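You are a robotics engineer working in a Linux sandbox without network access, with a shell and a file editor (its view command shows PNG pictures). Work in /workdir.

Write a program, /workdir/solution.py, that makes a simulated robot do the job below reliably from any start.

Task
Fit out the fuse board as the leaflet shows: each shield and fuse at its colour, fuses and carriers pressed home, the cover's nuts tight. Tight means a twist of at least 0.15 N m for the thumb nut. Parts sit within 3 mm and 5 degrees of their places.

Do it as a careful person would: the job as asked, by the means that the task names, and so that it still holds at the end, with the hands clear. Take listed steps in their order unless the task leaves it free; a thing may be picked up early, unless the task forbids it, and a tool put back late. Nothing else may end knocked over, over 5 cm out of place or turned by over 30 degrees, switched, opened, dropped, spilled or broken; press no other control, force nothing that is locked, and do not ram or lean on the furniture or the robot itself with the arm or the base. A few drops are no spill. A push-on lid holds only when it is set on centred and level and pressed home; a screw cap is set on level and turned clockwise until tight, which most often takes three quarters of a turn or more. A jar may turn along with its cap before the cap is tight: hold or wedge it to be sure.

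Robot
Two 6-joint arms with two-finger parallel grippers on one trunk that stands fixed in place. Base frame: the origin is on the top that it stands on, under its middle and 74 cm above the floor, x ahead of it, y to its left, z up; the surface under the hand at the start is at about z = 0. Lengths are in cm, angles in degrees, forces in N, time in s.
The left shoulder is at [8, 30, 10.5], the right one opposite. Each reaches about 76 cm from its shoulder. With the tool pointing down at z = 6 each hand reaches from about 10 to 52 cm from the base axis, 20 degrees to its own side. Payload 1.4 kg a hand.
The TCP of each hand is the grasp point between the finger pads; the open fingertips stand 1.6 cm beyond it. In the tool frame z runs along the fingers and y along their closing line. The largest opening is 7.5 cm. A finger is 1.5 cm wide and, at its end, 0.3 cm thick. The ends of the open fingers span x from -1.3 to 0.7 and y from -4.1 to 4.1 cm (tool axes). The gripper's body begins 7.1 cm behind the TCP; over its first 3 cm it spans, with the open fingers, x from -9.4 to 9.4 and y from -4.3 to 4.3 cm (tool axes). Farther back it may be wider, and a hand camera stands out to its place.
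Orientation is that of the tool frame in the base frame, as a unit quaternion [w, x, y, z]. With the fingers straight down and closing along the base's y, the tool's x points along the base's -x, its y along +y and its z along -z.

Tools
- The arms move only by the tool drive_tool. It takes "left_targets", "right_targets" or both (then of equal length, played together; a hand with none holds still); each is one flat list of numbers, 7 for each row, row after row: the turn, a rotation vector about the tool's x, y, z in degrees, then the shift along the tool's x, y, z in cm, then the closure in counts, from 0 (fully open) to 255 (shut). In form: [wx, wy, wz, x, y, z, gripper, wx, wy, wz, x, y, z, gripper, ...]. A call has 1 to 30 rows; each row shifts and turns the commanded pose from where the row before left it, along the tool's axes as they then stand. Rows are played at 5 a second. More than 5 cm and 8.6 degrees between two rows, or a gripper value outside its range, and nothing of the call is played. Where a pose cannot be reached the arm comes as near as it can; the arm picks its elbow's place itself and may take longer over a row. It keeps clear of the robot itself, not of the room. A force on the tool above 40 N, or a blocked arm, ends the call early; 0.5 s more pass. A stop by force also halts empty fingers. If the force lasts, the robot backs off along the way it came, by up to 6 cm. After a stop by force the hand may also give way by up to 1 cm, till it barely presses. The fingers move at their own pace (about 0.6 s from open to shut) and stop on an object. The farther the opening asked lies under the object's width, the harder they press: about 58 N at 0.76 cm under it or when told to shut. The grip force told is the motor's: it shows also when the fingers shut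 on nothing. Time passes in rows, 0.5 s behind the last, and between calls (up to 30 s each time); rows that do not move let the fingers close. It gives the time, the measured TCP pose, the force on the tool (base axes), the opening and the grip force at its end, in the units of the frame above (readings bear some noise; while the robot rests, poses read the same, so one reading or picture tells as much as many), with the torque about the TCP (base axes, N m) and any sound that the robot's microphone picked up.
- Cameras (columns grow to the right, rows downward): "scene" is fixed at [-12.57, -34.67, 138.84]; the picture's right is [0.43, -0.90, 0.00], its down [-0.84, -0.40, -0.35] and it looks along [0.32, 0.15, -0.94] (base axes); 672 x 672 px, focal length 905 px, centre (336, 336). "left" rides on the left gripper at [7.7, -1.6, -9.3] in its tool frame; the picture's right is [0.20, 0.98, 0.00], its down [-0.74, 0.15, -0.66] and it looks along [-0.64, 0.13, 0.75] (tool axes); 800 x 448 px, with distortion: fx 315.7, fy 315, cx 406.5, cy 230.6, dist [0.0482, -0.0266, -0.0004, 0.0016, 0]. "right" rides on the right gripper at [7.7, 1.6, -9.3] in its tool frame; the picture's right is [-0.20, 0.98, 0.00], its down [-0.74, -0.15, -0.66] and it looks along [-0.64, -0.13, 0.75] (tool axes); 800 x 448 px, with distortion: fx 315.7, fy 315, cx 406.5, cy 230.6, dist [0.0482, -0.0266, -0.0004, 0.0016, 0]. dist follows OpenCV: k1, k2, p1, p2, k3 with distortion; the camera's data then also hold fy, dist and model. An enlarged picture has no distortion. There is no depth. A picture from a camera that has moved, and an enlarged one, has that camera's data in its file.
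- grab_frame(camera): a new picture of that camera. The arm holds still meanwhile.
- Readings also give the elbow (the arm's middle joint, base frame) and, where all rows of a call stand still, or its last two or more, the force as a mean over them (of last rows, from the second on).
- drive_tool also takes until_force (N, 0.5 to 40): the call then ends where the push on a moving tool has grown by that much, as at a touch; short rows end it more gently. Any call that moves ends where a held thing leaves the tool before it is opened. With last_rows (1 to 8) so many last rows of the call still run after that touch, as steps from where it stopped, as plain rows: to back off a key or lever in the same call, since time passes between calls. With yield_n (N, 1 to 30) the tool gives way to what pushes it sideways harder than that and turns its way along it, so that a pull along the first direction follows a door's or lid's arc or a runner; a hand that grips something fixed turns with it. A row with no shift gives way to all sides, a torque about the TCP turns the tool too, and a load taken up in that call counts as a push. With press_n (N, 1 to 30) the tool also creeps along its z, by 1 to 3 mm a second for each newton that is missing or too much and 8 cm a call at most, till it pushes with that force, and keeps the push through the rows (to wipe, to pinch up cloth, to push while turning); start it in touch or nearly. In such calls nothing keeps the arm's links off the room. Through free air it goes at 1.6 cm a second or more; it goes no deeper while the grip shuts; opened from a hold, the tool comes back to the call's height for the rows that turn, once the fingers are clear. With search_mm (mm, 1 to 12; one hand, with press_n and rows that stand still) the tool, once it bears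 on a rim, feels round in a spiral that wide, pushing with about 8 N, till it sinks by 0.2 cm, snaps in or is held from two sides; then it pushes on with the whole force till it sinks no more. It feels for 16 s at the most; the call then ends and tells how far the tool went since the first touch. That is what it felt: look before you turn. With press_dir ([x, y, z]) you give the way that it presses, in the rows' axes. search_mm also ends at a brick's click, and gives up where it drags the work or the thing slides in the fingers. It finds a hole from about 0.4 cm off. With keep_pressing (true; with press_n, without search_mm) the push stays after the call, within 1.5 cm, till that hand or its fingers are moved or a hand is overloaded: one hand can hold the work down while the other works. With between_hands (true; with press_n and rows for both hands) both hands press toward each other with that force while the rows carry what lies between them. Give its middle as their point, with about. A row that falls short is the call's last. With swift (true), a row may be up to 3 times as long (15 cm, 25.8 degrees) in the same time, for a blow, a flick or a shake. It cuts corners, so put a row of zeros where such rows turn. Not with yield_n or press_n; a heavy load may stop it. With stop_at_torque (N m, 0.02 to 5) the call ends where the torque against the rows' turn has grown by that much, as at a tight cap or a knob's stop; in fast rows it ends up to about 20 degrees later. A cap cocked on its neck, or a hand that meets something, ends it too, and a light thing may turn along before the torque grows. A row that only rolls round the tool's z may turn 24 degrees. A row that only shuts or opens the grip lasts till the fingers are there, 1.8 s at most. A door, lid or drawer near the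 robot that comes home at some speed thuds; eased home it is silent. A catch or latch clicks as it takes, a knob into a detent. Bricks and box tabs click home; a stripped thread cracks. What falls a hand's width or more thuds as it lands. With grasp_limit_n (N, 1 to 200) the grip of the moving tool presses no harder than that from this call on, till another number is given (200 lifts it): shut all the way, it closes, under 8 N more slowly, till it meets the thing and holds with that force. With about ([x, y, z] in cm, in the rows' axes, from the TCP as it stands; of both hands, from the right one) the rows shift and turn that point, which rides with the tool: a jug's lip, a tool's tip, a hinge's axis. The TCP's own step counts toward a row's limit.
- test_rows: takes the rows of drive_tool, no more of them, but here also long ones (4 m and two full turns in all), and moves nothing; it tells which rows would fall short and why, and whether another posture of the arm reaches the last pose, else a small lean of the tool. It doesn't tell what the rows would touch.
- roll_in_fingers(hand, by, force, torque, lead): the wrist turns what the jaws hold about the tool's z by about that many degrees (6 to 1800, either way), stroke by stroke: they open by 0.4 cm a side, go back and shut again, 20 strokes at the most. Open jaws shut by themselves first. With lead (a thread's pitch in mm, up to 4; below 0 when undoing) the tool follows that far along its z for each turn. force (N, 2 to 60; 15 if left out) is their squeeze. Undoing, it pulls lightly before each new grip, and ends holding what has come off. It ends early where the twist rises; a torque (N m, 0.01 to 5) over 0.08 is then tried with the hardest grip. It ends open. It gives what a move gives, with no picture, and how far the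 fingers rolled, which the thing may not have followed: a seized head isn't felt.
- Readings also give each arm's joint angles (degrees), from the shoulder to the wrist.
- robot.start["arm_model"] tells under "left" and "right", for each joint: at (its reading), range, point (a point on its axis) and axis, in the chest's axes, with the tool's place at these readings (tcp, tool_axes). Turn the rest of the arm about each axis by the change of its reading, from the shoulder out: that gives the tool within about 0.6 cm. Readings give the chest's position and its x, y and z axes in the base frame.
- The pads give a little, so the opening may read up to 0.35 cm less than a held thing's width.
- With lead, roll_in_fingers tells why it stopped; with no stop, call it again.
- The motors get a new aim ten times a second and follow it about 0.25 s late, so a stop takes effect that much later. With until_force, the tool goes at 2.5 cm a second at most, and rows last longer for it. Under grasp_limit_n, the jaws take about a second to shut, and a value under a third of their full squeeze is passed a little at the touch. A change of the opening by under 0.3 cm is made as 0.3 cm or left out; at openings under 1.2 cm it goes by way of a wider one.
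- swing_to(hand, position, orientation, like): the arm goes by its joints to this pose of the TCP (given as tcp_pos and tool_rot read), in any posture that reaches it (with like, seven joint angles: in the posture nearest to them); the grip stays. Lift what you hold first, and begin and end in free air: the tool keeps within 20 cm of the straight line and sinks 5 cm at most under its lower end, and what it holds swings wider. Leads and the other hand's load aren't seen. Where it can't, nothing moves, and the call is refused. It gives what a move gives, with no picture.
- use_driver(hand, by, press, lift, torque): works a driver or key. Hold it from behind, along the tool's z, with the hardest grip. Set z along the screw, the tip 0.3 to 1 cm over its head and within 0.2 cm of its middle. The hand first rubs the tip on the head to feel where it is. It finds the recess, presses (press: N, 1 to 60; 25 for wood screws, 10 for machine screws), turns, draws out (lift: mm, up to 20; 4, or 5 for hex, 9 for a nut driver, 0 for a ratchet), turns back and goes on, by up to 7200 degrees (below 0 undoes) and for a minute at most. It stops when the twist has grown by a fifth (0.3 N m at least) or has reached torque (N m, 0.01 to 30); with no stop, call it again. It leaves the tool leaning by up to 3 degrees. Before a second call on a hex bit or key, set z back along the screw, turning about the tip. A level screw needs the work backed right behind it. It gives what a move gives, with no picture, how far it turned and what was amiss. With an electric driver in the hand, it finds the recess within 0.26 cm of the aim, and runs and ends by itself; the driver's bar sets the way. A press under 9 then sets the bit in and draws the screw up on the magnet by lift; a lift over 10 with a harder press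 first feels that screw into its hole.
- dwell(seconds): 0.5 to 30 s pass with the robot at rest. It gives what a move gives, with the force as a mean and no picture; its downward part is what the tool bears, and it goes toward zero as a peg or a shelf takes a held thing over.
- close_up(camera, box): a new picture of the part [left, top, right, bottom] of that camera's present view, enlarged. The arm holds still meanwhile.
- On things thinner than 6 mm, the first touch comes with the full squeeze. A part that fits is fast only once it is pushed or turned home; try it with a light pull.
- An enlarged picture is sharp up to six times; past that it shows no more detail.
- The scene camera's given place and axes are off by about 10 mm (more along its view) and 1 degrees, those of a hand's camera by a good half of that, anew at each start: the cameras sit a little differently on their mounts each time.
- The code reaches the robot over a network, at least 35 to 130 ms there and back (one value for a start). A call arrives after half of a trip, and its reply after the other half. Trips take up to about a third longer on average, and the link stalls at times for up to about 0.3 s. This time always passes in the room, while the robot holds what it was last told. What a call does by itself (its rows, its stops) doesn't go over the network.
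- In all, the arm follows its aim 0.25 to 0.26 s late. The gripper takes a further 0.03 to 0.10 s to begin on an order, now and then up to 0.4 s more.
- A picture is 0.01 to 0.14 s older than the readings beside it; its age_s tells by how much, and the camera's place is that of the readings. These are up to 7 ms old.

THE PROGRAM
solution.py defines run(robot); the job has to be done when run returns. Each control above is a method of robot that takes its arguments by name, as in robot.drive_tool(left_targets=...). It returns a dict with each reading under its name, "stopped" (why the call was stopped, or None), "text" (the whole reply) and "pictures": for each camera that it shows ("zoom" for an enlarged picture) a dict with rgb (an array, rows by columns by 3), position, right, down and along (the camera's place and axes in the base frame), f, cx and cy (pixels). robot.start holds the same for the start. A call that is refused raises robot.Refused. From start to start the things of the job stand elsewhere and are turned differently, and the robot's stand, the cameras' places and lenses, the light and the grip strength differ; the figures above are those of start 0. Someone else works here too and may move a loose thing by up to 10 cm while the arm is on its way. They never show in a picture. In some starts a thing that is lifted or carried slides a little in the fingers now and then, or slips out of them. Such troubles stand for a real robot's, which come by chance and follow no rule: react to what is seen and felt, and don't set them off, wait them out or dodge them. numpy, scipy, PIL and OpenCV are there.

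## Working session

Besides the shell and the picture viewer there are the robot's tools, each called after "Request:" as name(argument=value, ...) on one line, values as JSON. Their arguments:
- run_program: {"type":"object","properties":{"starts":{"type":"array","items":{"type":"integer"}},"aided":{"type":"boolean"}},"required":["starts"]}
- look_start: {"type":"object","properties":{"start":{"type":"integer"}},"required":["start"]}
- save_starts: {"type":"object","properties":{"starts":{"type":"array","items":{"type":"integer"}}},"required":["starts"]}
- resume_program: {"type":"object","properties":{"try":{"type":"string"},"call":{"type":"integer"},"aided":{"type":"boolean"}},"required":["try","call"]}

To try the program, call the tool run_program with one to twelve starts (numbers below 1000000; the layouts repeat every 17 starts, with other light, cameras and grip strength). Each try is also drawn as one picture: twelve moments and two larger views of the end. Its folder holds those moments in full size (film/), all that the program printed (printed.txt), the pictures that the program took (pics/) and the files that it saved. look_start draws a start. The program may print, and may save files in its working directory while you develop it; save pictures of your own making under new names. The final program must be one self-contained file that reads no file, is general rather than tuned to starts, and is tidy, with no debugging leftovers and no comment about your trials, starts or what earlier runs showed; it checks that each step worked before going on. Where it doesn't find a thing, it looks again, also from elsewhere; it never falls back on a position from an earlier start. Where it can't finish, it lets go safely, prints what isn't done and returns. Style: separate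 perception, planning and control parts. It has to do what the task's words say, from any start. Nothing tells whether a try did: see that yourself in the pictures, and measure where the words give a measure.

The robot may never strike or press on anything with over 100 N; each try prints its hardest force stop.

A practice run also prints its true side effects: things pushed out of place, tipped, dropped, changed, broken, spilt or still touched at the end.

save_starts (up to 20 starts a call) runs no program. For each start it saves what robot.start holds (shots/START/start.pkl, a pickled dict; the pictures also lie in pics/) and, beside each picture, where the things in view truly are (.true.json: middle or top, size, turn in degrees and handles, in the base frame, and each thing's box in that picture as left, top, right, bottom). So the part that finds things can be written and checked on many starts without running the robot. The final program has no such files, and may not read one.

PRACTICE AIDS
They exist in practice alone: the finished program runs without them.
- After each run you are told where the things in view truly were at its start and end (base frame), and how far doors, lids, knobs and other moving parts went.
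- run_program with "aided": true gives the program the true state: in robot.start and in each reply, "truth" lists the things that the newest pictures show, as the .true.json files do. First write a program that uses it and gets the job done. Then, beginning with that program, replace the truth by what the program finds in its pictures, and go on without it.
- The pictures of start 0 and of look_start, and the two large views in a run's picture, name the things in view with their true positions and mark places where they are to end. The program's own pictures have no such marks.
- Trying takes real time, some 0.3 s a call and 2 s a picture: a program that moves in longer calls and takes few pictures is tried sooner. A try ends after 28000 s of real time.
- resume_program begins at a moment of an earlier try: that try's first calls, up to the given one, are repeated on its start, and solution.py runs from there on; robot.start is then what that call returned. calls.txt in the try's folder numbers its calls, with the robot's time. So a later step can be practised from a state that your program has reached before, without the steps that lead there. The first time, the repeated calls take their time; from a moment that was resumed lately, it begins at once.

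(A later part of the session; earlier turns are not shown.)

```bash
cd /workdir; cat src/60_job.py
```

```text
# ======================================================================================
# The job
# ======================================================================================

LIGHT_SQUEEZE, SQUEEZE, HARDEST_SQUEEZE = 18, 40, 200
SNUG, TIGHT = 0.12, 0.35    # twists as they are read, with the joints' friction in them
MOST_TURNS = 9
LIGHT_PUSH, PUSH, HARD_PUSH = 18, 26, 31
FLEX = 0.07    # how far the arm bends at a light touch
ATTEMPTS = 16
# Where to try, along the board's axes, when a thing catches on its way down; it is lined up anew for each round.
ROUNDS = [(0.08, 0.1) * np.array(offsets) for offsets in (
    [(0, 0)],
    [(1, 0), (-1, 0), (0, 0), (2, 0), (-2, 0)],
    [(0.5, 1), (-0.5, -1), (1.5, 0), (-1.5, 0), (-0.5, 1), (0.5, -1)],
    [(3, 0), (-3, 0), (0, 2), (0, -2), (0, 0)],
    [(2, 1), (-2, -1), (2, -1), (-2, 1), (4.5, 0), (-4.5, 0)])]


class Job:
    """Goes through the leaflet's steps, checks each one, and tries again where one goes wrong."""

    def __init__(self, robot):
        self.robot, calibration = robot, Calibration()
        self.arms = [Arm(robot, side, calibration) for side in ("left", "right")]
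        self.world = World(calibration)
        self.scout = Scout(robot, self.world, self.arms)
        self.planner = Planner(self.world, self.arms)
        self.search = None

    @property
    def holder(self):
        return next((arm for arm in self.arms if arm.held), None)

    def go(self, arm, goal):
        if np.abs(arm.posture - goal).max() > 1.5:
            arm.traverse(self.planner.route(arm, goal))

    def park(self, but=None):
        for arm in self.arms:
            if arm is not but and not arm.parked:
                self.go(arm, PARKED)

    def travel(self, arm, goal):
        """Parks the other arm, then takes this one to a posture."""
        if goal is None:
            raise Setback("the %s arm doesn't reach that far" % arm.side)
        self.park(arm)
        self.go(arm, goal)

    def hover(self, arm, pose):
        """Takes an arm to where it looks down on a pose of the tool; if that fails, the pose isn't chosen again."""
        try:
            self.travel(arm, self.planner.backed_off(arm, pose, LOOK_HEIGHT))
        except Setback:
            self.planner.avoid(arm, pose, 14)
            raise

    # Finding things

    def survey(self):
        for arm in self.arms:
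            arm.get_in_step()
            arm.follow([swung(0), PARKED], rest=2)
            self.scout.fingers(arm)
        views = [self.scout.overview()]
        for arm in self.arms:
            arm.follow([swung(35)])
        views.append(self.scout.overview())
        for arm in self.arms:
            arm.follow([PARKED])
            arm.open_to(WIDEST)
        seen = sight_board(views)
        found = seen if seen.score > 0.55 else best_of([seen, sight_board(self.look_about())])
        if not found.score:
            raise Setback("the board can't be found")
        self.world.calibration.set_board(found.pose)
        for arm in sorted(self.arms, key=lambda each: norm(found.pose[:3, 3] - each.kin.foot)):
            self.calibrate(arm)
        if found is seen:
            self.scout.align(views, seen.pose)
        leaflet = sight_leaflet(views, self.world.board)
        if leaflet.score < 0.5:
            leaflet = best_of([leaflet, sight_leaflet(self.look_about(), self.world.board)])
        self.world.leaflet = leaflet.pose
        for view in views:
            self.world.observe(view)

    def look_about(self):
        """Wide views of the table ahead from both hands."""
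        views = []
        for arm in self.arms:
            for azimuth in (-40, 0, 40):
                arm.follow([lookout(arm, azimuth, 22, 0)], rest=2)
                views.append(arm.look())
            arm.follow([PARKED])
        return views

    def calibrate(self, arm):
        """Looks at the board from three sides, and from more where it doesn't show well, to learn the arm's errors."""
        towards, seen = self.world.board[:3, 3] - arm.kin.foot, 0
        for aside, yaw in ((0, 0), (-20, 40), (20, -40), (-10, 20), (10, -20), (-25, 60), (25, -60)):
            if seen < 3:
                arm.follow([lookout(arm, bearing(towards) + aside, np.clip(norm(towards) - 8, 18, 25), yaw)], rest=2)
                try:
                    self.scout.board(arm, doubt=1.5 if seen else 4, enough=0.7)
                    seen += 1
                except Setback as setback:
                    print("Looking again:", setback)
        arm.follow([PARKED])
        if not seen:
            raise Setback("the %s hand doesn't see the board" % arm.side)

    def searches(self, near):
        """Looks for loose things from one place after another, beginning round a place where one was."""
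        for arm in self.arms:
            if near is not None and norm(arm.tool[:3, 3] - near) < 25:
                self.scout.everything(arm)
                yield
        board = self.world.board[:3, 3]
        nearest = min(self.arms, key=lambda arm: norm(board - arm.kin.foot))
        for yaw in (0, 50) if near is not None and norm((near - board)[:2]) < 20 else ():
            self.travel(nearest, lookout(nearest, bearing(board - nearest.kin.foot), np.clip(norm(board - nearest.kin.foot) - 6, 18, 25), yaw))
            self.scout.board_top(nearest)
            yield
        for angle in (-80, 35, -25):
            for arm in self.arms:
                self.go(arm, swung(angle))
            self.world.observe(self.scout.overview())
            yield
        for arm in sorted(self.arms, key=lambda each: norm(each.kin.foot - (board if near is None else near))):
            for azimuth, radius, yaw in ((65, 19, -85), (5, 19, -85), (-50, 22, 0), (-65, 19, 85), (-5, 19, 85), (50, 22, 0), (0, 22, 0)):
                self.travel(arm, lookout(arm, azimuth, radius, yaw))
                self.scout.everything(arm)
                yield

    def find(self, kind):
        """The loose things of a kind; searches if none is known, and after a false find goes on from there."""
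        lost = self.world.loose(kind)
        while not any(thing.score > 0.2 for thing in self.world.loose(kind)):
            self.search = self.search or self.searches(lost[0].place if lost else None)
            if next(self.search, "done"):
                self.search = None
                self.world.misses.clear()
                raise Setback("the %s can't be found" % kind.name)
        return [thing for thing in self.world.loose(kind) if thing.score > 0.2]

    # Taking things and laying them down

    def fetch(self, seat):
        """Takes a thing for a seat, or first the fuse that lies on it."""
        things = self.find(seat.kind)
        if self.planner.robot_near(np.array([thing.place for thing in things]), 16):
            self.park()
        thing, move = self.planner.choose(things, seat)
        for lap in range(5):
            arm, expected, ready = move.arm, taking_pose(thing.pose, move.grip), thing.ready
            over = frame(thing.place + Z * 1.5, tool_turn(bearing(expected[:3, 1]) - 90))
            if thing.toppled and not lap and self.planner.permitted(arm, over):    # from there it shows which way it lies
                expected = over
            self.hover(arm, expected)
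            arm.open_to(move.opening)
            self.scout.beside_board(arm, thing)
            self.scout.surroundings(arm, thing.place, thing.kind.half.max() + 6)
            if not self.scout.thing(arm, thing, 1.5, anew=True):
                self.world.miss(thing)
                raise Setback("the %s isn't where it was" % thing.kind.name)
            burden, pose = self.world.burden(thing), taking_pose(thing.pose, move.grip)
            if burden:
                thing, move = self.planner.choose([burden], None)
            elif thing.ready != ready or lean_cost(pose) == NEVER or lap < 2 and not self.planner.still_good(thing, move):
                thing, move = self.planner.choose([thing], seat if thing.kind is seat.kind else None)
            elif close(pose, expected, 2.5, 25):
                try:
                    return self.take(thing, move)
                except Setback:
                    self.planner.avoid(arm, taking_pose(thing.pose, move.grip), 14)
                    raise

    def take(self, thing, move):
        arm, name = move.arm, thing.kind.name
        for _ in range(4):
            ready = raised(taking_pose(thing.pose, move.grip), READY)
            if close(arm.tool, ready, 0.25, 3):
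                break
            arm.settle(ready, 0.15, 2)
            if not self.scout.thing(arm, thing, 0.8):
                thing.score = 0
                raise Setback("the %s has gone" % name)
        pose = self.reach_round(arm, thing, move.grip)
        if pose is not None:
            fuse, skew = thing.kind.family == "fuse", move.grip.skew
            tool = arm.shut_at(pose, SQUEEZE, 0.06 + 0.15 * thing.kind.height if fuse else 0.3)
            excess = arm.opening - move.grip.width
            if -0.4 < excess < (0.06 + 0.02 * abs(skew) if fuse else 0.3 + 0.06 * abs(skew)):
                askew = bool(skew) and excess > 0.15
                arm.take_hold(thing, inverse(tool) @ stepped(thing.pose, (0, 0, 0, 0, 0, 0 if askew else skew)), askew)
                self.search = None
                arm.glide(ready, 0.6)
                if not self.scout.held(arm):
                    raise Setback("the %s has left the hand" % name)
                return
            arm.open_to(move.opening)
        arm.glide(ready)
        raise Setback("the fingers didn't get hold of the %s" % name)

    @staticmethod
    def reach_round(arm, thing, grip):
        """Brings the open fingers down round a thing. Gives the pose to shut them at, or None if they are held up.

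        Beside a fuse they feel for the table, to get their depth right.
        """
        pose, eye = taking_pose(thing.pose, grip), (arm.tool @ arm.mount)[:3, 3]
        if thing.kind.family == "fuse" and thing.on_table:
            table = raised(pose, -carry(pose, finger_points(2.0))[:, 2].min())
            arm.settle(raised(table, 0.7), 0.1, 1)
            early = arm.lower(raised(table, -1.5), give=0.55) - 1.5 + FLEX
            if early > 0.8:
                return None
            thing.pose = shifted(thing.pose, (eye - thing.place) * early / (eye - thing.place)[2])
            pose = taking_pose(thing.pose, grip)
            arm.glide(pose, 0.7)
            return pose
        arm.settle(raised(pose, 1.2), 0.1, 1)
        arm.glide(pose, 0.35)
        stays = arm.tool[2, 3] - pose[2, 3]
        return None if stays > 0.6 else raised(pose, stays if stays > 0.3 else 0)

    def let_go(self, arm, play, lift):
        thing, pose = arm.held, arm.tool @ arm.hold
        arm.open_to(arm.opening + play)
        thing.take(Fit(pose, None, 0.9))
        arm.held, thing.held = None, False
        arm.rise(lift)
        return thing

    def lay_down(self, arm):
        """Lays the held thing on a bare place from which it can be taken to its seat."""
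        thing = arm.held
        seat = next(seat for seat in seats() if seat.kind is thing.kind and seat.name not in self.world.filled)
        for _ in range(3):
            cost, pose = self.planner.setting_down(arm, thing, inverse(arm.hold), arm.opening, seat)
            if pose is None:
                raise Setback("there is no place to lay the %s" % thing.kind.name)
            self.hover(arm, pose @ levelled(thing.kind, inverse(arm.hold)))
            self.scout.surroundings(arm, pose[:3, 3], thing.kind.half.max() + 5)
            if clearance(carry(pose, skin(thing.kind)), self.planner.soft_bodies()) > 0.5:
                break
        self.scout.held(arm)
        pose = pose @ levelled(thing.kind, inverse(arm.hold))
        pose = raised(pose, -carry(pose, arm.points())[:, 2].min())
        arm.glide(raised(pose, 1.2), 1.2)
        arm.lower(raised(pose, -0.8))
        self.let_go(arm, 1.0, READY)
        thing.pose = settled(thing.kind, thing.pose)

    # Fitting things

    def bring(self, arm, seat):
        """Carries the held thing over its seat. Gives its pose on the board, or None if the grip doesn't suit."""
        grip = inverse(arm.hold)
        cost, home = self.planner.seating(arm, seat, grip, arm.opening, self.planner.hard_bodies())
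        if cost == NEVER or arm.askew or arm.held.toppled:
            return None
        self.travel(arm, arm.kin.solve(raised(home @ levelled(seat.kind, grip), seat.entry + 0.6)))
        return inverse(self.world.board) @ home

    def line_up(self, arm, seat, home, height):
        """Brings the held thing to a height right over its home, by eye. Gives the tool's pose for home."""
        for _ in range(4):
            board = self.scout.board(arm, home[:3, 3])
            if not self.scout.held(arm):
                raise Setback("the %s has left the hand" % seat.kind.name)
            pose = board @ home @ levelled(seat.kind, inverse(arm.hold))
            lined_up = close(arm.tool, raised(pose, height), 0.25, 1.5)
            arm.settle(raised(pose, height))
            if lined_up:
                break
        return pose

    def feel_in(self, arm, seat, home, enough, push=0):
        """Lowers the held thing to within enough of its home, trying a little to each side where it catches.

        A push fit gets its push once the thing is that far down.
        """
        for offsets in ROUNDS:
            pose, height = self.line_up(arm, seat, home, seat.entry), seat.entry
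            for offset in offsets:
                aim = shifted(pose, self.world.board[:3, :2] @ offset)
                arm.settle(raised(aim, height), 0.04)
                stays = arm.lower(raised(aim, -0.1)) - 0.1
                if push and stays < enough:
                    arm.push_down(push)
                    stays = arm.tool[2, 3] - aim[2, 3]
                if stays < (0.3 if push else enough):
                    return
                height = stays + 0.45
                arm.glide(raised(arm.tool, 0.45), 0.4)
            arm.glide(raised(arm.tool, seat.entry - height))
        raise Setback("the %s won't go on" % seat.kind.name)

    def is_home(self, arm, thing, home):
        """Looks whether a thing is home, from other places too if it doesn't show well."""
        start, thing.score = arm.tool, 0
        for yaw, back in ((0, 0), (35, 3), (-35, 3), (0, 7)):
            posture = self.planner.backed_off(arm, stepped(start, (0, 0, 0, 0, 0, yaw)), back) if back else arm.posture
            if posture is not None:
                self.go(arm, posture)
                off = self.scout.seated(arm, thing, home)
                if off is not None:
                    height, angle = (0.11, 14) if thing.kind.family == "fuse" else (0.28, 4.5)
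                    home_already = norm(off[:3]) < 0.28 and off[2] < height and norm(off[3:]) < angle
                    if home_already or thing.score > 0.8:
                        return home_already
        return False

    def confirm(self, arm, thing, seat, home):
        if not self.is_home(arm, thing, home):
            raise Setback("the %s isn't home" % seat.name)
        self.world.fit_in(thing, seat, home)

    def press_home(self, arm, thing, seat, home):
        """Pushes a thing that sits in its seat home with the fingertips, till it is seen to be there."""
        yaw = bearing(arm.tool[:3, 1]) - 90
        for force in (PUSH, HARD_PUSH, HARD_PUSH):
            if thing.score == 0 or norm((thing.place - carry(self.world.board, home[:3, 3]))[:2]) > 1.0:
                break
            tips = self.planner.pressing(arm, thing.place + Z * seat.kind.height, yaw)
            arm.glide(raised(tips, 0.9))
            arm.open_to(0)
            arm.settle(raised(tips, 0.25))
            arm.push_down(force)
            arm.glide(raised(tips, 1.5))
            arm.open_to(2 * seat.kind.half[1] + 2)
            if self.is_home(arm, thing, home):
                return self.world.fit_in(thing, seat, home)
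        raise Setback("the %s isn't home" % seat.name)

    def put_shield(self, arm, seat, home):
        self.feel_in(arm, seat, home, 0.35)
        self.confirm(arm, self.let_go(arm, 1.0, 3.8), seat, home)

    def put_fuse(self, arm, seat, home):
        """The clips leave no room for the fingers: the fuse is started in them and pushed home with the fingertips."""
        self.start_fuse(arm, seat, home)
        self.press_home(arm, self.let_go(arm, 0.9, 0.9 + seat.kind.height), seat, home)

    def start_fuse(self, arm, seat, home):
        """Feels for the top of the clips, then pushes the held fuse in till the fingertips meet them."""
        top = mouth(seat.kind)
        pose = self.line_up(arm, seat, home, seat.entry)
        self.scout.deepen(arm, np.clip(arm.lower(raised(pose, top - 1.2), 0.2) - 1.2 + FLEX, -0.7, 0.5))
        along = 0
        for _ in range(4):
            arm.glide(raised(arm.tool, 0.7), 0.4)
            aim = shifted(self.line_up(arm, seat, home, top + 0.55), self.world.board[:3, 1] * along)
            for height in (0.3, 0.1):
                arm.settle(raised(aim, top + height), 0.035)
            arm.push_down(LIGHT_PUSH)
            off = self.scout.seated(arm, arm.held, home)
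            if off is not None:
                if off[2] < top - 0.3 or off[2] < top + 0.05 and abs(off[1]) < 0.06:
                    return
                along = np.clip(along - 0.7 * off[1], -0.15, 0.15)
        raise Setback("the %s won't start in its clips" % seat.name)

    def put_carrier(self, arm, seat, home):
        self.feel_in(arm, seat, home, 1.0, PUSH)
        self.press_home(arm, self.let_go(arm, 1.4, 2.6), seat, home)

    def put_cover(self, arm, seat, home):
        self.feel_in(arm, seat, home, 0.9)
        self.confirm(arm, self.let_go(arm, 1.4, 5), seat, home)

    def put_nut(self, arm, seat, home):
        self.level_nut(arm, seat, shifted(home, (-0.36 * home[0, 3], 0, 0)))
        self.feel_in(arm, seat._replace(entry=1.1), raised(home, THREAD), 0.27)
        place, thing = (arm.tool @ arm.hold)[:3, 3] - Z * THREAD, self.let_go(arm, 1.2, 0)
        for _ in range(3):
            tight = arm.manages(self.screw_down, arm, place)
            arm.open_to(4.5)
            arm.rise(2.2)
            if self.is_home(arm, thing, home) and tight:
                return self.world.fit_in(thing, seat, home)
            place = carry(self.world.board, home[:3, 3])
            if thing.score == 0 or norm((thing.place - place)[:2]) > 0.5:
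                break
            place[:2] = thing.place[:2]
        raise Setback("the %s doesn't get tight" % seat.name)

    def screw_down(self, arm, place):
        """Turns a nut with a light grip, stroke by stroke, till it is snug, and then tight."""
        first, last = self.planner.stroke(arm, place)
        for turned in np.arange(0, MOST_TURNS * 360, max(norm(step_between(first, last)[3:]), 30)):
            self.grip_nut(arm, raised(first, 0.2 * (turned < 720)), LIGHT_SQUEEZE)
            snug = not arm.manages(arm.glide, raised(last, -0.1)) or arm.twist > SNUG
            if (snug or turned > (MOST_TURNS - 2) * 360) and self.tighten(arm, first, last):
                return
        raise Setback("the nut doesn't get tight")

    def level_nut(self, arm, seat, perch):
        """Stands the nut on the cover and takes it anew, so that it sits level and at a known depth in the fingers."""
        pose = self.line_up(arm, seat, perch, seat.entry)
        arm.lower(raised(pose, -1.1), 0.25)
        nut = arm.tool @ arm.hold
        place = np.r_[nut[:2, 3], (pose @ arm.hold)[2, 3]]
        self.grip_nut(arm, nut_grip(place, bearing(arm.tool[:3, 1]) - 90), SQUEEZE)
        arm.hold, arm.droop = inverse(arm.tool) @ upright(place, bearing(nut[:3, 0])), None
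        arm.rise(seat.entry)

    @staticmethod
    def grip_nut(arm, pose, squeeze):
        arm.open_to(3.4)
        arm.glide(pose)
        if norm(step_between(arm.tool, pose)[:3]) > 0.15:
            arm.get_in_step()
            arm.settle(pose, 0.08, 2)
        arm.shut(squeeze)
        if not 1.7 < arm.opening < 2.6:
            arm.open_to(4.5)
            raise Setback("the fingers didn't shut on the nut as they should")

    def tighten(self, arm, first, last):
        """Turns a nut on in small steps with the hardest grip. Tells whether it has got tight."""
        share, most = 4 / norm(step_between(first, last)[3:]), 0
        for _ in range(4):
            self.grip_nut(arm, first, HARDEST_SQUEEZE)
            for step in range(1, 9):
                went_on = arm.manages(arm.glide, blend(first, last, min(1, step * share)))
                most = max(most, arm.twist)
                if most > TIGHT:
                    return True
                if not went_on:
                    break
            if most < SNUG:
                break
        return most > 0.8 * TIGHT

    # Going through the steps

    def recover(self):
        """Gets the arms back under control and clear, and notes a thing that has left the hand."""
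        for arm in self.arms:
            if not arm.in_step:
                arm.get_in_step()
            if arm.held and not self.scout.held(arm):
                self.let_go(arm, 1.0, 0).score = 0
            if not arm.parked:
                arm.rise(3)

    def fill(self, seat):
        """Goes on till a seat has its thing."""
        for attempt in range(ATTEMPTS):
            try:
                if attempt:
                    self.recover()
                if self.holder is None:
                    self.fetch(seat)
                arm = self.holder
                if arm is not None:
                    arm.tries += 1
                    home = self.bring(arm, seat) if arm.held.kind is seat.kind and arm.tries <= 2 else None
                    if home is not None:
                        return getattr(self, "put_" + seat.kind.family)(arm, seat, home)
                    self.lay_down(arm)
            except Setback as setback:
                print("Trying again:", setback)
                self.world.upset.add(seat.kind)
        raise Setback("the %s couldn't be fitted" % seat.name)

    def stand_clear(self):
        """Lays down what is still held and parks the arms."""
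        for arm in self.arms:
            try:
                if arm.held:
                    self.lay_down(arm)
                self.go(arm, PARKED)
            except Setback as setback:
                print("Not parked:", setback)


def run(robot):
    job = Job(robot)
    try:
        job.survey()
        for seat in seats():
            job.fill(seat)
    except Setback as setback:
        print("Stopped:", setback)
    job.stand_clear()
    undone = [seat.name for seat in seats() if seat.name not in job.world.filled]
    print("Not done: " + ", ".join(undone) if undone else "The fuse board is fitted out.")
```

```bash
cd /workdir; cat src/40_planning.py
```

```text
# ======================================================================================
# Planning
# ======================================================================================

# A place on the board: the thing's pose when it is home, and how far above that it is lined up.
Seat = namedtuple("Seat", "name kind home entry")
# The tool's pose in the thing's frame, the width between the pads, and how far askew the fingers come at it.
Grip = namedtuple("Grip", "pose width skew cost")
# An arm takes a thing with a grip and opening, and sets it down at a pose.
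Move = namedtuple("Move", "arm grip opening goal cost")

TUCKED = np.array([0, -7.6, 89.4, 78.1, 90, 0])
PARKED = np.array([-80, -1.5, 97.5, 79, 90, 0])
TRAVEL_HEIGHT = 6.5
TRAVEL_ROOM = 1.8
LOOK_HEIGHT = 6.5
READY = 2.2
DIRECT_LIMIT = 9.0
FITTING_LEAN = {"shield": 45, "fuse": 10, "carrier": 25, "cover": 45, "nut": 0}
NEVER = math.inf


def swung(angle):
    """The parked posture, swung about the arm's foot; 0 is straight ahead and more is inward."""
    return np.r_[angle, PARKED[1:]]


def tucked(posture):
    """The posture with the hand high and near, at the same bearing and roll."""
    return np.r_[posture[0], TUCKED[1:5], posture[5]]


def lookout(arm, azimuth, radius, yaw):
    """A posture high over the table from which the hand's camera looks outward, turned by yaw."""
    place = arm.kin.foot + turn(Z * azimuth) @ X * radius + Z * 17
    return arm.kin.solve(frame(place, tool_turn(azimuth + yaw, -6)))


def seats():
    """The places on the board, in the order in which the leaflet fills them."""
    slots = list(enumerate(COLOURS))
    return ([Seat(SHIELDS[k].name, SHIELDS[k], frame((slot_x(k), 0, BOARD_TOP + SHIELD_HALF[2])), 3.8) for k, _ in slots]
            + [Seat(kind.name, kind, frame((slot_x(k), 0, CLIP_FLOOR + kind.height)), mouth(kind) + 1.0)
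               for k, kind in enumerate(FUSES)]
            + [Seat(colour + " carrier", CARRIER, frame((slot_x(k), 0, CARRIER_LEVEL)), 3.3) for k, colour in slots]
            + [Seat("cover", COVER, frame((0, 0, COVER_LEVEL)), 5.4)]
            + [Seat(side + " nut", NUT, frame((x, 0, NUT_LEVEL)), 1.9) for side, x in (("left", -STUD_X), ("right", STUD_X))])


def holds(kind):
    """Ways to take a thing: yaw of the closing line, width, the fingertips' level, and whether it suits the board."""
    across, along, height = kind.half
    if kind is NUT:
        return [(yaw, 2 * across, -0.5, True) for yaw in range(0, 180, 20)]
    if kind is COVER:
        return [(0, 1.1, 1.2, False), (90, 4.93, 1.2, True)]
    if kind.family == "fuse":
        over_tabs = [(0, 2 * along, 0.25, False)] if height > 0.5 else []
        return [(0, 2 * along, -0.05, True), (90, 2 * across, max(0.02 - height, -0.35), False)] + over_tabs
    level = 0.1 if kind is CARRIER else -0.35
    return [(0, 2 * along, level, True), (90, 2 * across, level, False)]


def grip_pose(kind, rotation, level):
    """The tool's pose in a thing's frame at which the fingertips reach down to a level."""
    if kind.family == "fuse" and by_the_ends(rotation):    # its axis lies between the pads, toward their lower corners
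        return frame(-rotation @ (np.clip(-rotation[2, 0], -0.4, 0.4), 0, FINGERTIP + level), rotation)
    lowest = (grid((-0.65, 0.71), [0], [FINGERTIP]) @ rotation.T)[:, 2].min()
    contact = 0 if kind.family == "fuse" else min(level + 0.6, (level + kind.half[2]) / 2)
    return frame(Z * contact + rotation[:, 2] * (level - lowest - contact) / rotation[2, 2], rotation)


@lru_cache(None)
def grips(kind, fitting):
    """Grips to fit a thing with, or merely to fetch it."""
    found, fuse = [], kind.family == "fuse"
    for yaw, width, level, suits in (hold for hold in holds(kind) if hold[3] or not fitting):
        waist = fuse and yaw == 90
        steepest = FITTING_LEAN[kind.family] if fitting else 85 if waist else 45
        rolls = (0, -12, 12, -24, 24) if waist else [0]
        skews = [0] if fitting or kind is NUT else (0, -10, 10, -20, 20)
        for flip, pitch, roll in itertools.product((0, 180), range(-steepest, steepest + 1, 5), rolls):
            pose = grip_pose(kind, tool_turn(yaw + flip, 0, roll) @ turn(Y * pitch), level)
            found += [Grip(pose, width, skew, 0.08 * abs(roll) + 0.07 * abs(skew) + 0.5 * (not suits)) for skew in skews]
            if fuse and suits and not fitting and pitch == 0:    # with the fingers' front edges, beside something
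                found.append(Grip(stepped(pose, (-0.55, 0, 0.1, 0, 0, 0)), width, 0, 1.0))
            if yaw == 90 and not suits and roll == 0 and abs(pitch) < 30:    # toward one end, beside something
                found += [Grip(shifted(pose, way * 0.5 * kind.half[1]), width, 0, 2.0) for way in (-Y, Y)]
    return found


def toppled_grips(thing):
    """Grips that lean so far over a toppled thing that the hand can turn it back by a quarter, or merely move it."""
    kind, rotation, found = thing.kind, thing.pose[:3, :3], []
    closings = {yaw: (turn(Z * yaw) @ Y, width) for yaw, width, _, _ in holds(kind)}
    for closing, width in [*closings.values(), (Z, 2 * kind.height)]:
        if abs(rotation[2] @ closing) < 0.1:
            for flip, pitch in itertools.product((-90, 90), range(-45, 46, 5)):
                tool = rotation.T @ tool_turn(bearing(rotation @ closing) + flip, pitch)
                gain = slope(thing.pose) - (180 - slope(tool))
                place = Z * (0.2 if kind is NUT else 0) + tool[:, 2] * (0.45 - FINGERTIP)
                found.append(Grip(frame(place, tool), width, 0, 0.2 * (45 - gain) if gain > 29 else DIRECT_LIMIT))
    return found


def stances(thing, grip):
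    """Poses on the table in which a held thing may be let go, the most nearly upright first."""
    if thing.toppled:
        axis, still = unit(np.cross(Z, grip[:3, 2])), 90 * round(slope(thing.pose) / 90) - 90
        rotations = [turn(axis * (still + angle)) for angle in (0, 5, 10, 15, 20, 25)] + [thing.pose[:3, :3]]
    else:
        rotations = [turn(turn_of(thing.tilt) * share) for share in (0, 0.25, 0.5, 1)]
    return [frame(Z * thing.kind.rise(rotation), rotation) for rotation in rotations]


def lean_cost(pose, most=50):
    lean = 180 - slope(pose)
    return 0.02 * lean + 0.0008 * lean ** 2 if lean < min(most, 50) else NEVER


def taking_pose(pose, grip):
    return stepped(pose, (0, 0, 0, 0, 0, grip.skew)) @ grip.pose


def nut_grip(place, yaw):
    """The tool's pose that has a nut at a place deep between the fingertips."""
    rotation = tool_turn(yaw)
    return frame(place + rotation @ (0.15, 0, 0.45 - FINGERTIP), rotation)


def by_the_ends(grip):
    return abs(grip[1, 1]) > 0.7


def squared(kind, hold):
    """A thing's pose in the tool frame, once the flat pads have turned it square to them."""
    rotation = hold[:3, :3]
    if kind is NUT:
        axis = rotation[:, 2]
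        square = unit(axis * (1, 0, 1))
    else:
        axis = rotation[:, np.abs(rotation[1]).argmax()]
        square = Y * np.sign(axis[1])
    return frame(hold[:3, 3], Rotation.align_vectors(square, axis)[0].as_matrix() @ rotation)


def levelled(kind, grip):
    """The tool's pose in a thing's frame; a round fuse's frame is rolled so that the tool stands over it."""
    if kind.family != "fuse":
        return grip
    if by_the_ends(grip):
        roll = math.degrees(math.atan2(grip[0, 2], -grip[2, 2]))
    else:
        roll = math.degrees(math.atan(grip[2, 1] / grip[0, 1]))
    return frame(rotation=turn(Y * roll)) @ grip


def turnings(kind, pose):
    """The poses in which a thing looks the same as in the given one."""
    return [stepped(pose, (0, 0, 0, 0, 0, yaw)) for yaw in range(0, 360, 10 if kind is NUT else 180)]


@lru_cache(None)
def skin(kind):
    """Points on a thing's outside."""
    points = grid(*(np.linspace(-half, half, 2 + int(half / 0.5)) for half in kind.half))
    return points[(np.abs(points) > kind.half - 1e-6).any(1)]


class Planner:
    """Chooses arms, grips, places to set things down and ways through the air."""

    def __init__(self, world, arms):
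        self.world, self.arms = world, arms
        self.avoided = []

    def hard_bodies(self):
        return self.world.fixtures() + POLE + [body for arm in self.arms for body in arm.kin.stand()]

    def soft_bodies(self, but=None):
        """The loose things without one of them; the rest in detail if that one lies on it or leans on it."""
        bodies = []
        for thing in self.world.known():
            if thing.kind is REST and but is not None and clearance(but.place[None], thing.bodies()) < 2:
                bodies += REST.shape.bodies(thing.pose)
                for place in carry(thing.pose, CRADLES):
                    inside = but.kind.family == "fuse" and norm((place - but.place)[:2]) < 0.6
                    size, pose = (but.kind.half[:2], but.pose) if inside else ((0.68, 1.4), frame(place, thing.pose[:3, :3]))
                    bodies += [solid.at(pose) for solid in cradle(*size)]
            elif thing is not but:
                bodies += thing.bodies()
        return bodies

    @staticmethod
    def reach_cost(arm, *poses):
        cost, joints = 0, None
        for pose in poses:
            joints = arm.kin.solve(pose, joints)
            margin = arm.kin.margin(joints)
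            if margin < 4:
                return NEVER
            cost = max(cost, 0.012 * max(0, 16 - margin) ** 2)
        return cost

    @staticmethod
    def room_cost(arm, pose, openings, hard, soft):
        """How awkward it is for the hand to come down to a pose, and to be there at some openings."""
        fingers = carry(pose, np.vstack([finger_points(round(opening, 1)) for opening in openings]))
        body, fingers = carry(pose, arm.body), np.vstack([fingers, fingers[::3] + Z * 0.8, fingers[1::3] + Z * 1.8])
        room = min(body[:, 2].min() - 0.6, clearance(body, hard + soft) - 0.4, clearance(fingers, hard))
        if room < 0.15:
            return NEVER
        gap = clearance(fingers, soft, 1.0)
        return 2 * max(0, 1.2 - room) + 8 * max(0, 0.5 - gap) + 20 * max(0, -gap)

    def robot_near(self, points, distance):
        return [body for body in POLE + [arm.kin.stand()[1] for arm in self.arms]
                if clearance(points, [body], distance + 1) < distance]

    def avoid(self, arm, pose, angle):
        """Rules out the tool's poses that are within an angle of one that didn't work."""
        self.avoided.append((arm, pose, angle))

    def permitted(self, arm, pose):
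        """Whether the hand may come down to a pose, with some room to spare, for all that the robot is near."""
        if any(arm is other and close(pose, failed, 0.12 * angle, angle) for other, failed, angle in self.avoided):
            return False
        above, near = self.backed_off(arm, pose, LOOK_HEIGHT), self.robot_near(carry(pose, arm.points()), 8)
        if above is None or not near:
            return above is not None
        if not all(other.parked for other in self.arms if other is not arm):
            return False
        closer = [shifted(pose, unit((body.middle - pose[:3, 3]) * (1, 1, 0)) * 0.5 - Z * 0.3) for body in near]
        path = [above] + [arm.kin.solve(each) for each in [raised(pose, READY)] + closer]
        if all(posture is not None for posture in path) and arm.may_go(path):
            return True
        self.avoid(arm, pose, 7)
        return False

    def takes(self, arm, thing, grip, hard, soft):
        """The cost of taking a thing with a grip, and the opening to come at it with."""
        pose = taking_pose(thing.pose, grip)
        cost = self.reach_cost(arm, pose, raised(pose, READY))
        if cost == NEVER:
            return NEVER, WIDEST
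        needed = grip.width / math.cos(math.radians(grip.skew)) + 0.03 * abs(grip.skew)
        options = [(min(needed + play, WIDEST), extra) for play, extra in ((1.6, 0), (1.0, 0.4), (0.6, 1.2))]
        return min((cost + extra + self.room_cost(arm, pose, (opening, grip.width), hard, soft + hard), opening)
                   for opening, extra in options)

    def seating(self, arm, seat, grip, width, hard):
        """The cost of bringing a thing home that is held with the tool at grip, and its pose there."""
        options = []
        if seat.kind.family in ("shield", "fuse", "carrier") and not by_the_ends(grip):
            return NEVER, None
        for home in turnings(seat.kind, self.world.board @ seat.home):
            pose = home @ levelled(seat.kind, grip)
            strokes = [stepped(pose, (0, 0, 0, 0, 0, yaw)) for yaw in (-25, 25) if seat.kind is NUT]
            cost = lean_cost(pose, FITTING_LEAN[seat.kind.family] + 12)
            cost += self.reach_cost(arm, pose, raised(pose, seat.entry + 0.3), *strokes)
            if cost < NEVER and seat.kind.family not in ("fuse", "nut"):
                cost += 0.3 * self.room_cost(arm, raised(pose, 0.8), [width + 0.6], hard, [])
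            options.append((cost, home))
        return min(options, key=lambda option: option[0])

    def moves(self, thing, seat, limit):
        """Moves that take a thing straight to a seat or, without one, merely take it; the cheapest first."""
        hard, soft, waiting = self.hard_bodies(), self.soft_bodies(thing), []
        choice = toppled_grips(thing) if thing.toppled else grips(thing.kind, bool(seat))
        ranked = [(grip.cost + lean_cost(thing.pose @ grip.pose), grip) for grip in choice]
        for least, grip in sorted((pair for pair in ranked if pair[0] < limit), key=lambda pair: pair[0]):
            while waiting and waiting[0].cost <= least:
                yield waiting.pop(0)
            for arm in (arm for arm in self.arms if norm(thing.place - arm.kin.foot) < 70):
                cost, opening = self.takes(arm, thing, grip, hard, soft)
                wanted = seat and least + cost < limit
                onward, home = self.seating(arm, seat, grip.pose, grip.width, hard) if wanted else (0, None)
                if least + cost + onward < limit:
                    bisect.insort(waiting, Move(arm, grip, opening, home, least + cost + onward), key=lambda move: move.cost)
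        yield from waiting

    def choose(self, things, seat):
        """The thing to take next, and how: straight to its seat if that can be done, else to lay it elsewhere."""
        for goal, limit in ([(seat, DIRECT_LIMIT)] if seat else []) + [(None, 30)]:
            best = None
            for thing in (thing for thing in things if goal is None or thing.ready):
                doubt = 12 * max(0, 0.8 - thing.score)
                for move in self.moves(thing, goal, limit - doubt):
                    if self.permitted(move.arm, taking_pose(thing.pose, move.grip)):
                        best, limit = (thing, move), move.cost + doubt
                        break
            if best:
                return best
        self.avoided.clear()
        for thing in things:
            thing.score = min(thing.score, 0.2)
        raise Setback("no hand can take the %s" % things[0].kind.name)

    def still_good(self, thing, move):
        """Whether a move is about as good as it was, now that more is known."""
        cost = self.takes(move.arm, thing, move.grip, self.hard_bodies(), self.soft_bodies(thing))[0]
        pose = taking_pose(thing.pose, move.grip)
        return cost + lean_cost(pose) < min(move.cost, 4) + 1 and self.permitted(move.arm, pose)

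    def free_spots(self, thing):
        """Bare places on the table, the roomiest and handiest first."""
        bodies = self.hard_bodies() + [body for other in self.world.known() if other is not thing for body in other.bodies()]
        span = [other.place[1] for other in self.world.things if other.score > 0] + [-30, 30]
        spots = grid(np.arange(12, 47, 2.0), np.arange(min(span), max(span), 2.0), [0.4])
        room = np.min([body.depths(spots) for body in bodies], axis=0) - thing.kind.half[:2].max()
        robot = np.min([body.depths(spots) for body in self.robot_near(spots, 99)], axis=0)
        costs = 0.25 * np.maximum(0, 4 - room) ** 2 + 0.08 * np.maximum(0, 14 - robot) ** 2
        return spots[room > 0.8], costs[room > 0.8]

    def setting_down(self, arm, thing, grip, width, seat):
        """The cost and pose of the best place to lay a held thing so that it can be taken to its seat from there."""
        spots, costs = self.free_spots(thing)
        placer = min(self.arms, key=lambda each: norm(carry(self.world.board, seat.home[:3, 3]) - each.kin.foot))
        for each in (arm, placer):
            costs = costs + 0.012 * (np.linalg.norm(spots - each.kin.foot, axis=1) - 28) ** 2
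        hard, soft, best, chosen = self.hard_bodies(), self.soft_bodies(thing), (NEVER, None), []
        grip = levelled(thing.kind, grip)
        choice = stances(thing, grip)
        stance = next((each for each in choice if lean_cost(each @ grip) < NEVER
                       and carry(each @ grip, arm.body)[:, 2].min() > 1.3), choice[-1])
        for spot, spot_cost in sorted(zip(spots, costs), key=lambda pair: pair[1]):
            if spot_cost > best[0] - 1.5 or len(chosen) > (5 if best[1] is not None else 30):
                break
            if all(norm(spot - other) > 3.5 for other in chosen):
                chosen.append(spot)
                options = []
                for yaw in range(0, 360, 20):
                    pose = upright((*spot[:2], 0), yaw) @ stance
                    cost = spot_cost + self.reach_cost(arm, pose @ grip, raised(pose @ grip, 3))
                    if cost < best[0]:
                        options.append((cost + self.room_cost(arm, pose @ grip, [width + 0.8], hard, soft), pose))
                for cost, pose in sorted(options, key=lambda option: option[0]):
                    if cost < best[0] and self.permitted(arm, pose @ grip):
                        laid = thing.moved_to(settled(thing.kind, pose))
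                        onward = next(self.moves(laid, seat if laid.ready else None, min(DIRECT_LIMIT, best[0] - cost)), None)
                        best = (cost + onward.cost, pose) if onward else best
        return best

    def pressing(self, arm, top, yaw):
        """The tool's pose with the shut fingertips on a point, turned and leaning as far as studs and reach make it."""
        aside = np.cross(Z, unit((arm.kin.foot - top) * (1, 1, 0)))
        for lean in (0, 7, 14, 21):
            rotations = [turn(aside * lean) @ tool_turn(yaw + angle) for angle in (0, 15, -15, 30, -30)]
            poses = [frame(top + rotation @ Z * -FINGERTIP, rotation) for rotation in rotations]
            poses = [pose for pose in poses if self.reach_cost(arm, pose, raised(pose, 1.5)) < NEVER]
            if poses:
                upper, fixtures = finger_points(0.0)[finger_points(0.0)[:, 2] < 0], self.world.fixtures()
                return max(poses, key=lambda pose: clearance(carry(raised(pose, -0.5), upper), fixtures, 0.55))
        raise Setback("the %s arm can't press there" % arm.side)

    @staticmethod
    def stroke(arm, nut):
        """The tool's poses at both ends of the longest handy clockwise turn of a nut from where the hand is."""
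        yaw, room = bearing(arm.tool[:3, 1]) - 90, []
        for way in (1, -1):
            margins = (arm.kin.margin(arm.kin.solve(nut_grip(nut, yaw + way * angle))) for angle in range(5, 125, 5))
            room.append(5 * len(list(itertools.takewhile(lambda margin: margin > 4, margins))))
        back = min(room[0], max(60, 120 - room[1]))
        return nut_grip(nut, yaw + back), nut_grip(nut, yaw - min(room[1], 120 - back))

    @staticmethod
    def backed_off(arm, pose, distance):
        """The posture that is a distance above a pose, and farther in or out where the arm needs that."""
        inward = (arm.kin.foot - pose[:3, 3]) * (1, 1, 0)
        pose = shifted(pose, -unit(inward) * distance * 0.3 * (norm(inward) < 18))
        inward = unit(inward)
        for lean, back in ((0, 0), (0, 0.4), (1, 0), (1, 0.4), (2, 0), (2, 0.4), (1, 0.9), (2, 0.9), (3, 0.9), (2, 1.5)):
            rotation = turn(np.cross(Z, inward) * lean * distance) @ pose[:3, :3]
            posture = arm.kin.solve(frame(pose[:3, 3] + (Z + inward * back) * distance, rotation))
            if arm.kin.margin(posture) > 4:
                return posture
        return None

    def ways_out(self, arm, posture):
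        """Ever longer lists of postures that lead from a posture up into free air."""
        ways, pose = [[posture]], arm.kin.pose(posture)
        for distance in (2.5, 6, 11):
            higher = self.backed_off(arm, pose, distance)
            if higher is not None:
                ways.append(ways[-1] + [higher])
        return ways + [ways[-1] + [tucked(posture)]]

    def route(self, arm, goal):
        """Postures that lead to a goal, well clear of everything except where it begins and ends."""
        points, bodies = arm.points(), self.hard_bodies() + self.soft_bodies()
        bodies += [body for other in self.arms if other is not arm for body in other.kin.links(other.posture) + other.blocks()]

        def measure(posture):
            pose = arm.kin.pose(posture)
            placed = carry(pose, points)
            return pose[:3, 3], placed[:, 2].min(), clearance(placed, bodies)

        ends = [measure(arm.posture), measure(goal)]

        @lru_cache(None)
        def shortfall(first, second):
            worst = 0
            for posture in np.linspace(first, second, 2 + int(np.abs(np.subtract(first, second)).max() / 2.5)):
                place, height, room = measure(posture)
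                away = [(norm(place - end), end_height, end_room) for end, end_height, end_room in ends]
                worst = max(worst, min([TRAVEL_HEIGHT] + [low - 0.3 + 0.45 * way for way, low, _ in away]) - height,
                            min([TRAVEL_ROOM] + [tight - 0.35 + 0.12 * way for way, _, tight in away]) - room)
                if worst > 0.8:
                    break
            return worst

        paths = [out + back[::-1] for out in self.ways_out(arm, arm.posture) for back in self.ways_out(arm, goal)]
        for allowed in (0, 0.2, 0.4, 0.8):
            for path in sorted(paths, key=len):
                if all(shortfall(tuple(first), tuple(second)) <= allowed for first, second in zip(path, path[1:])):
                    return path[1:]
        raise Setback("no clear way for the %s arm" % arm.side)
```

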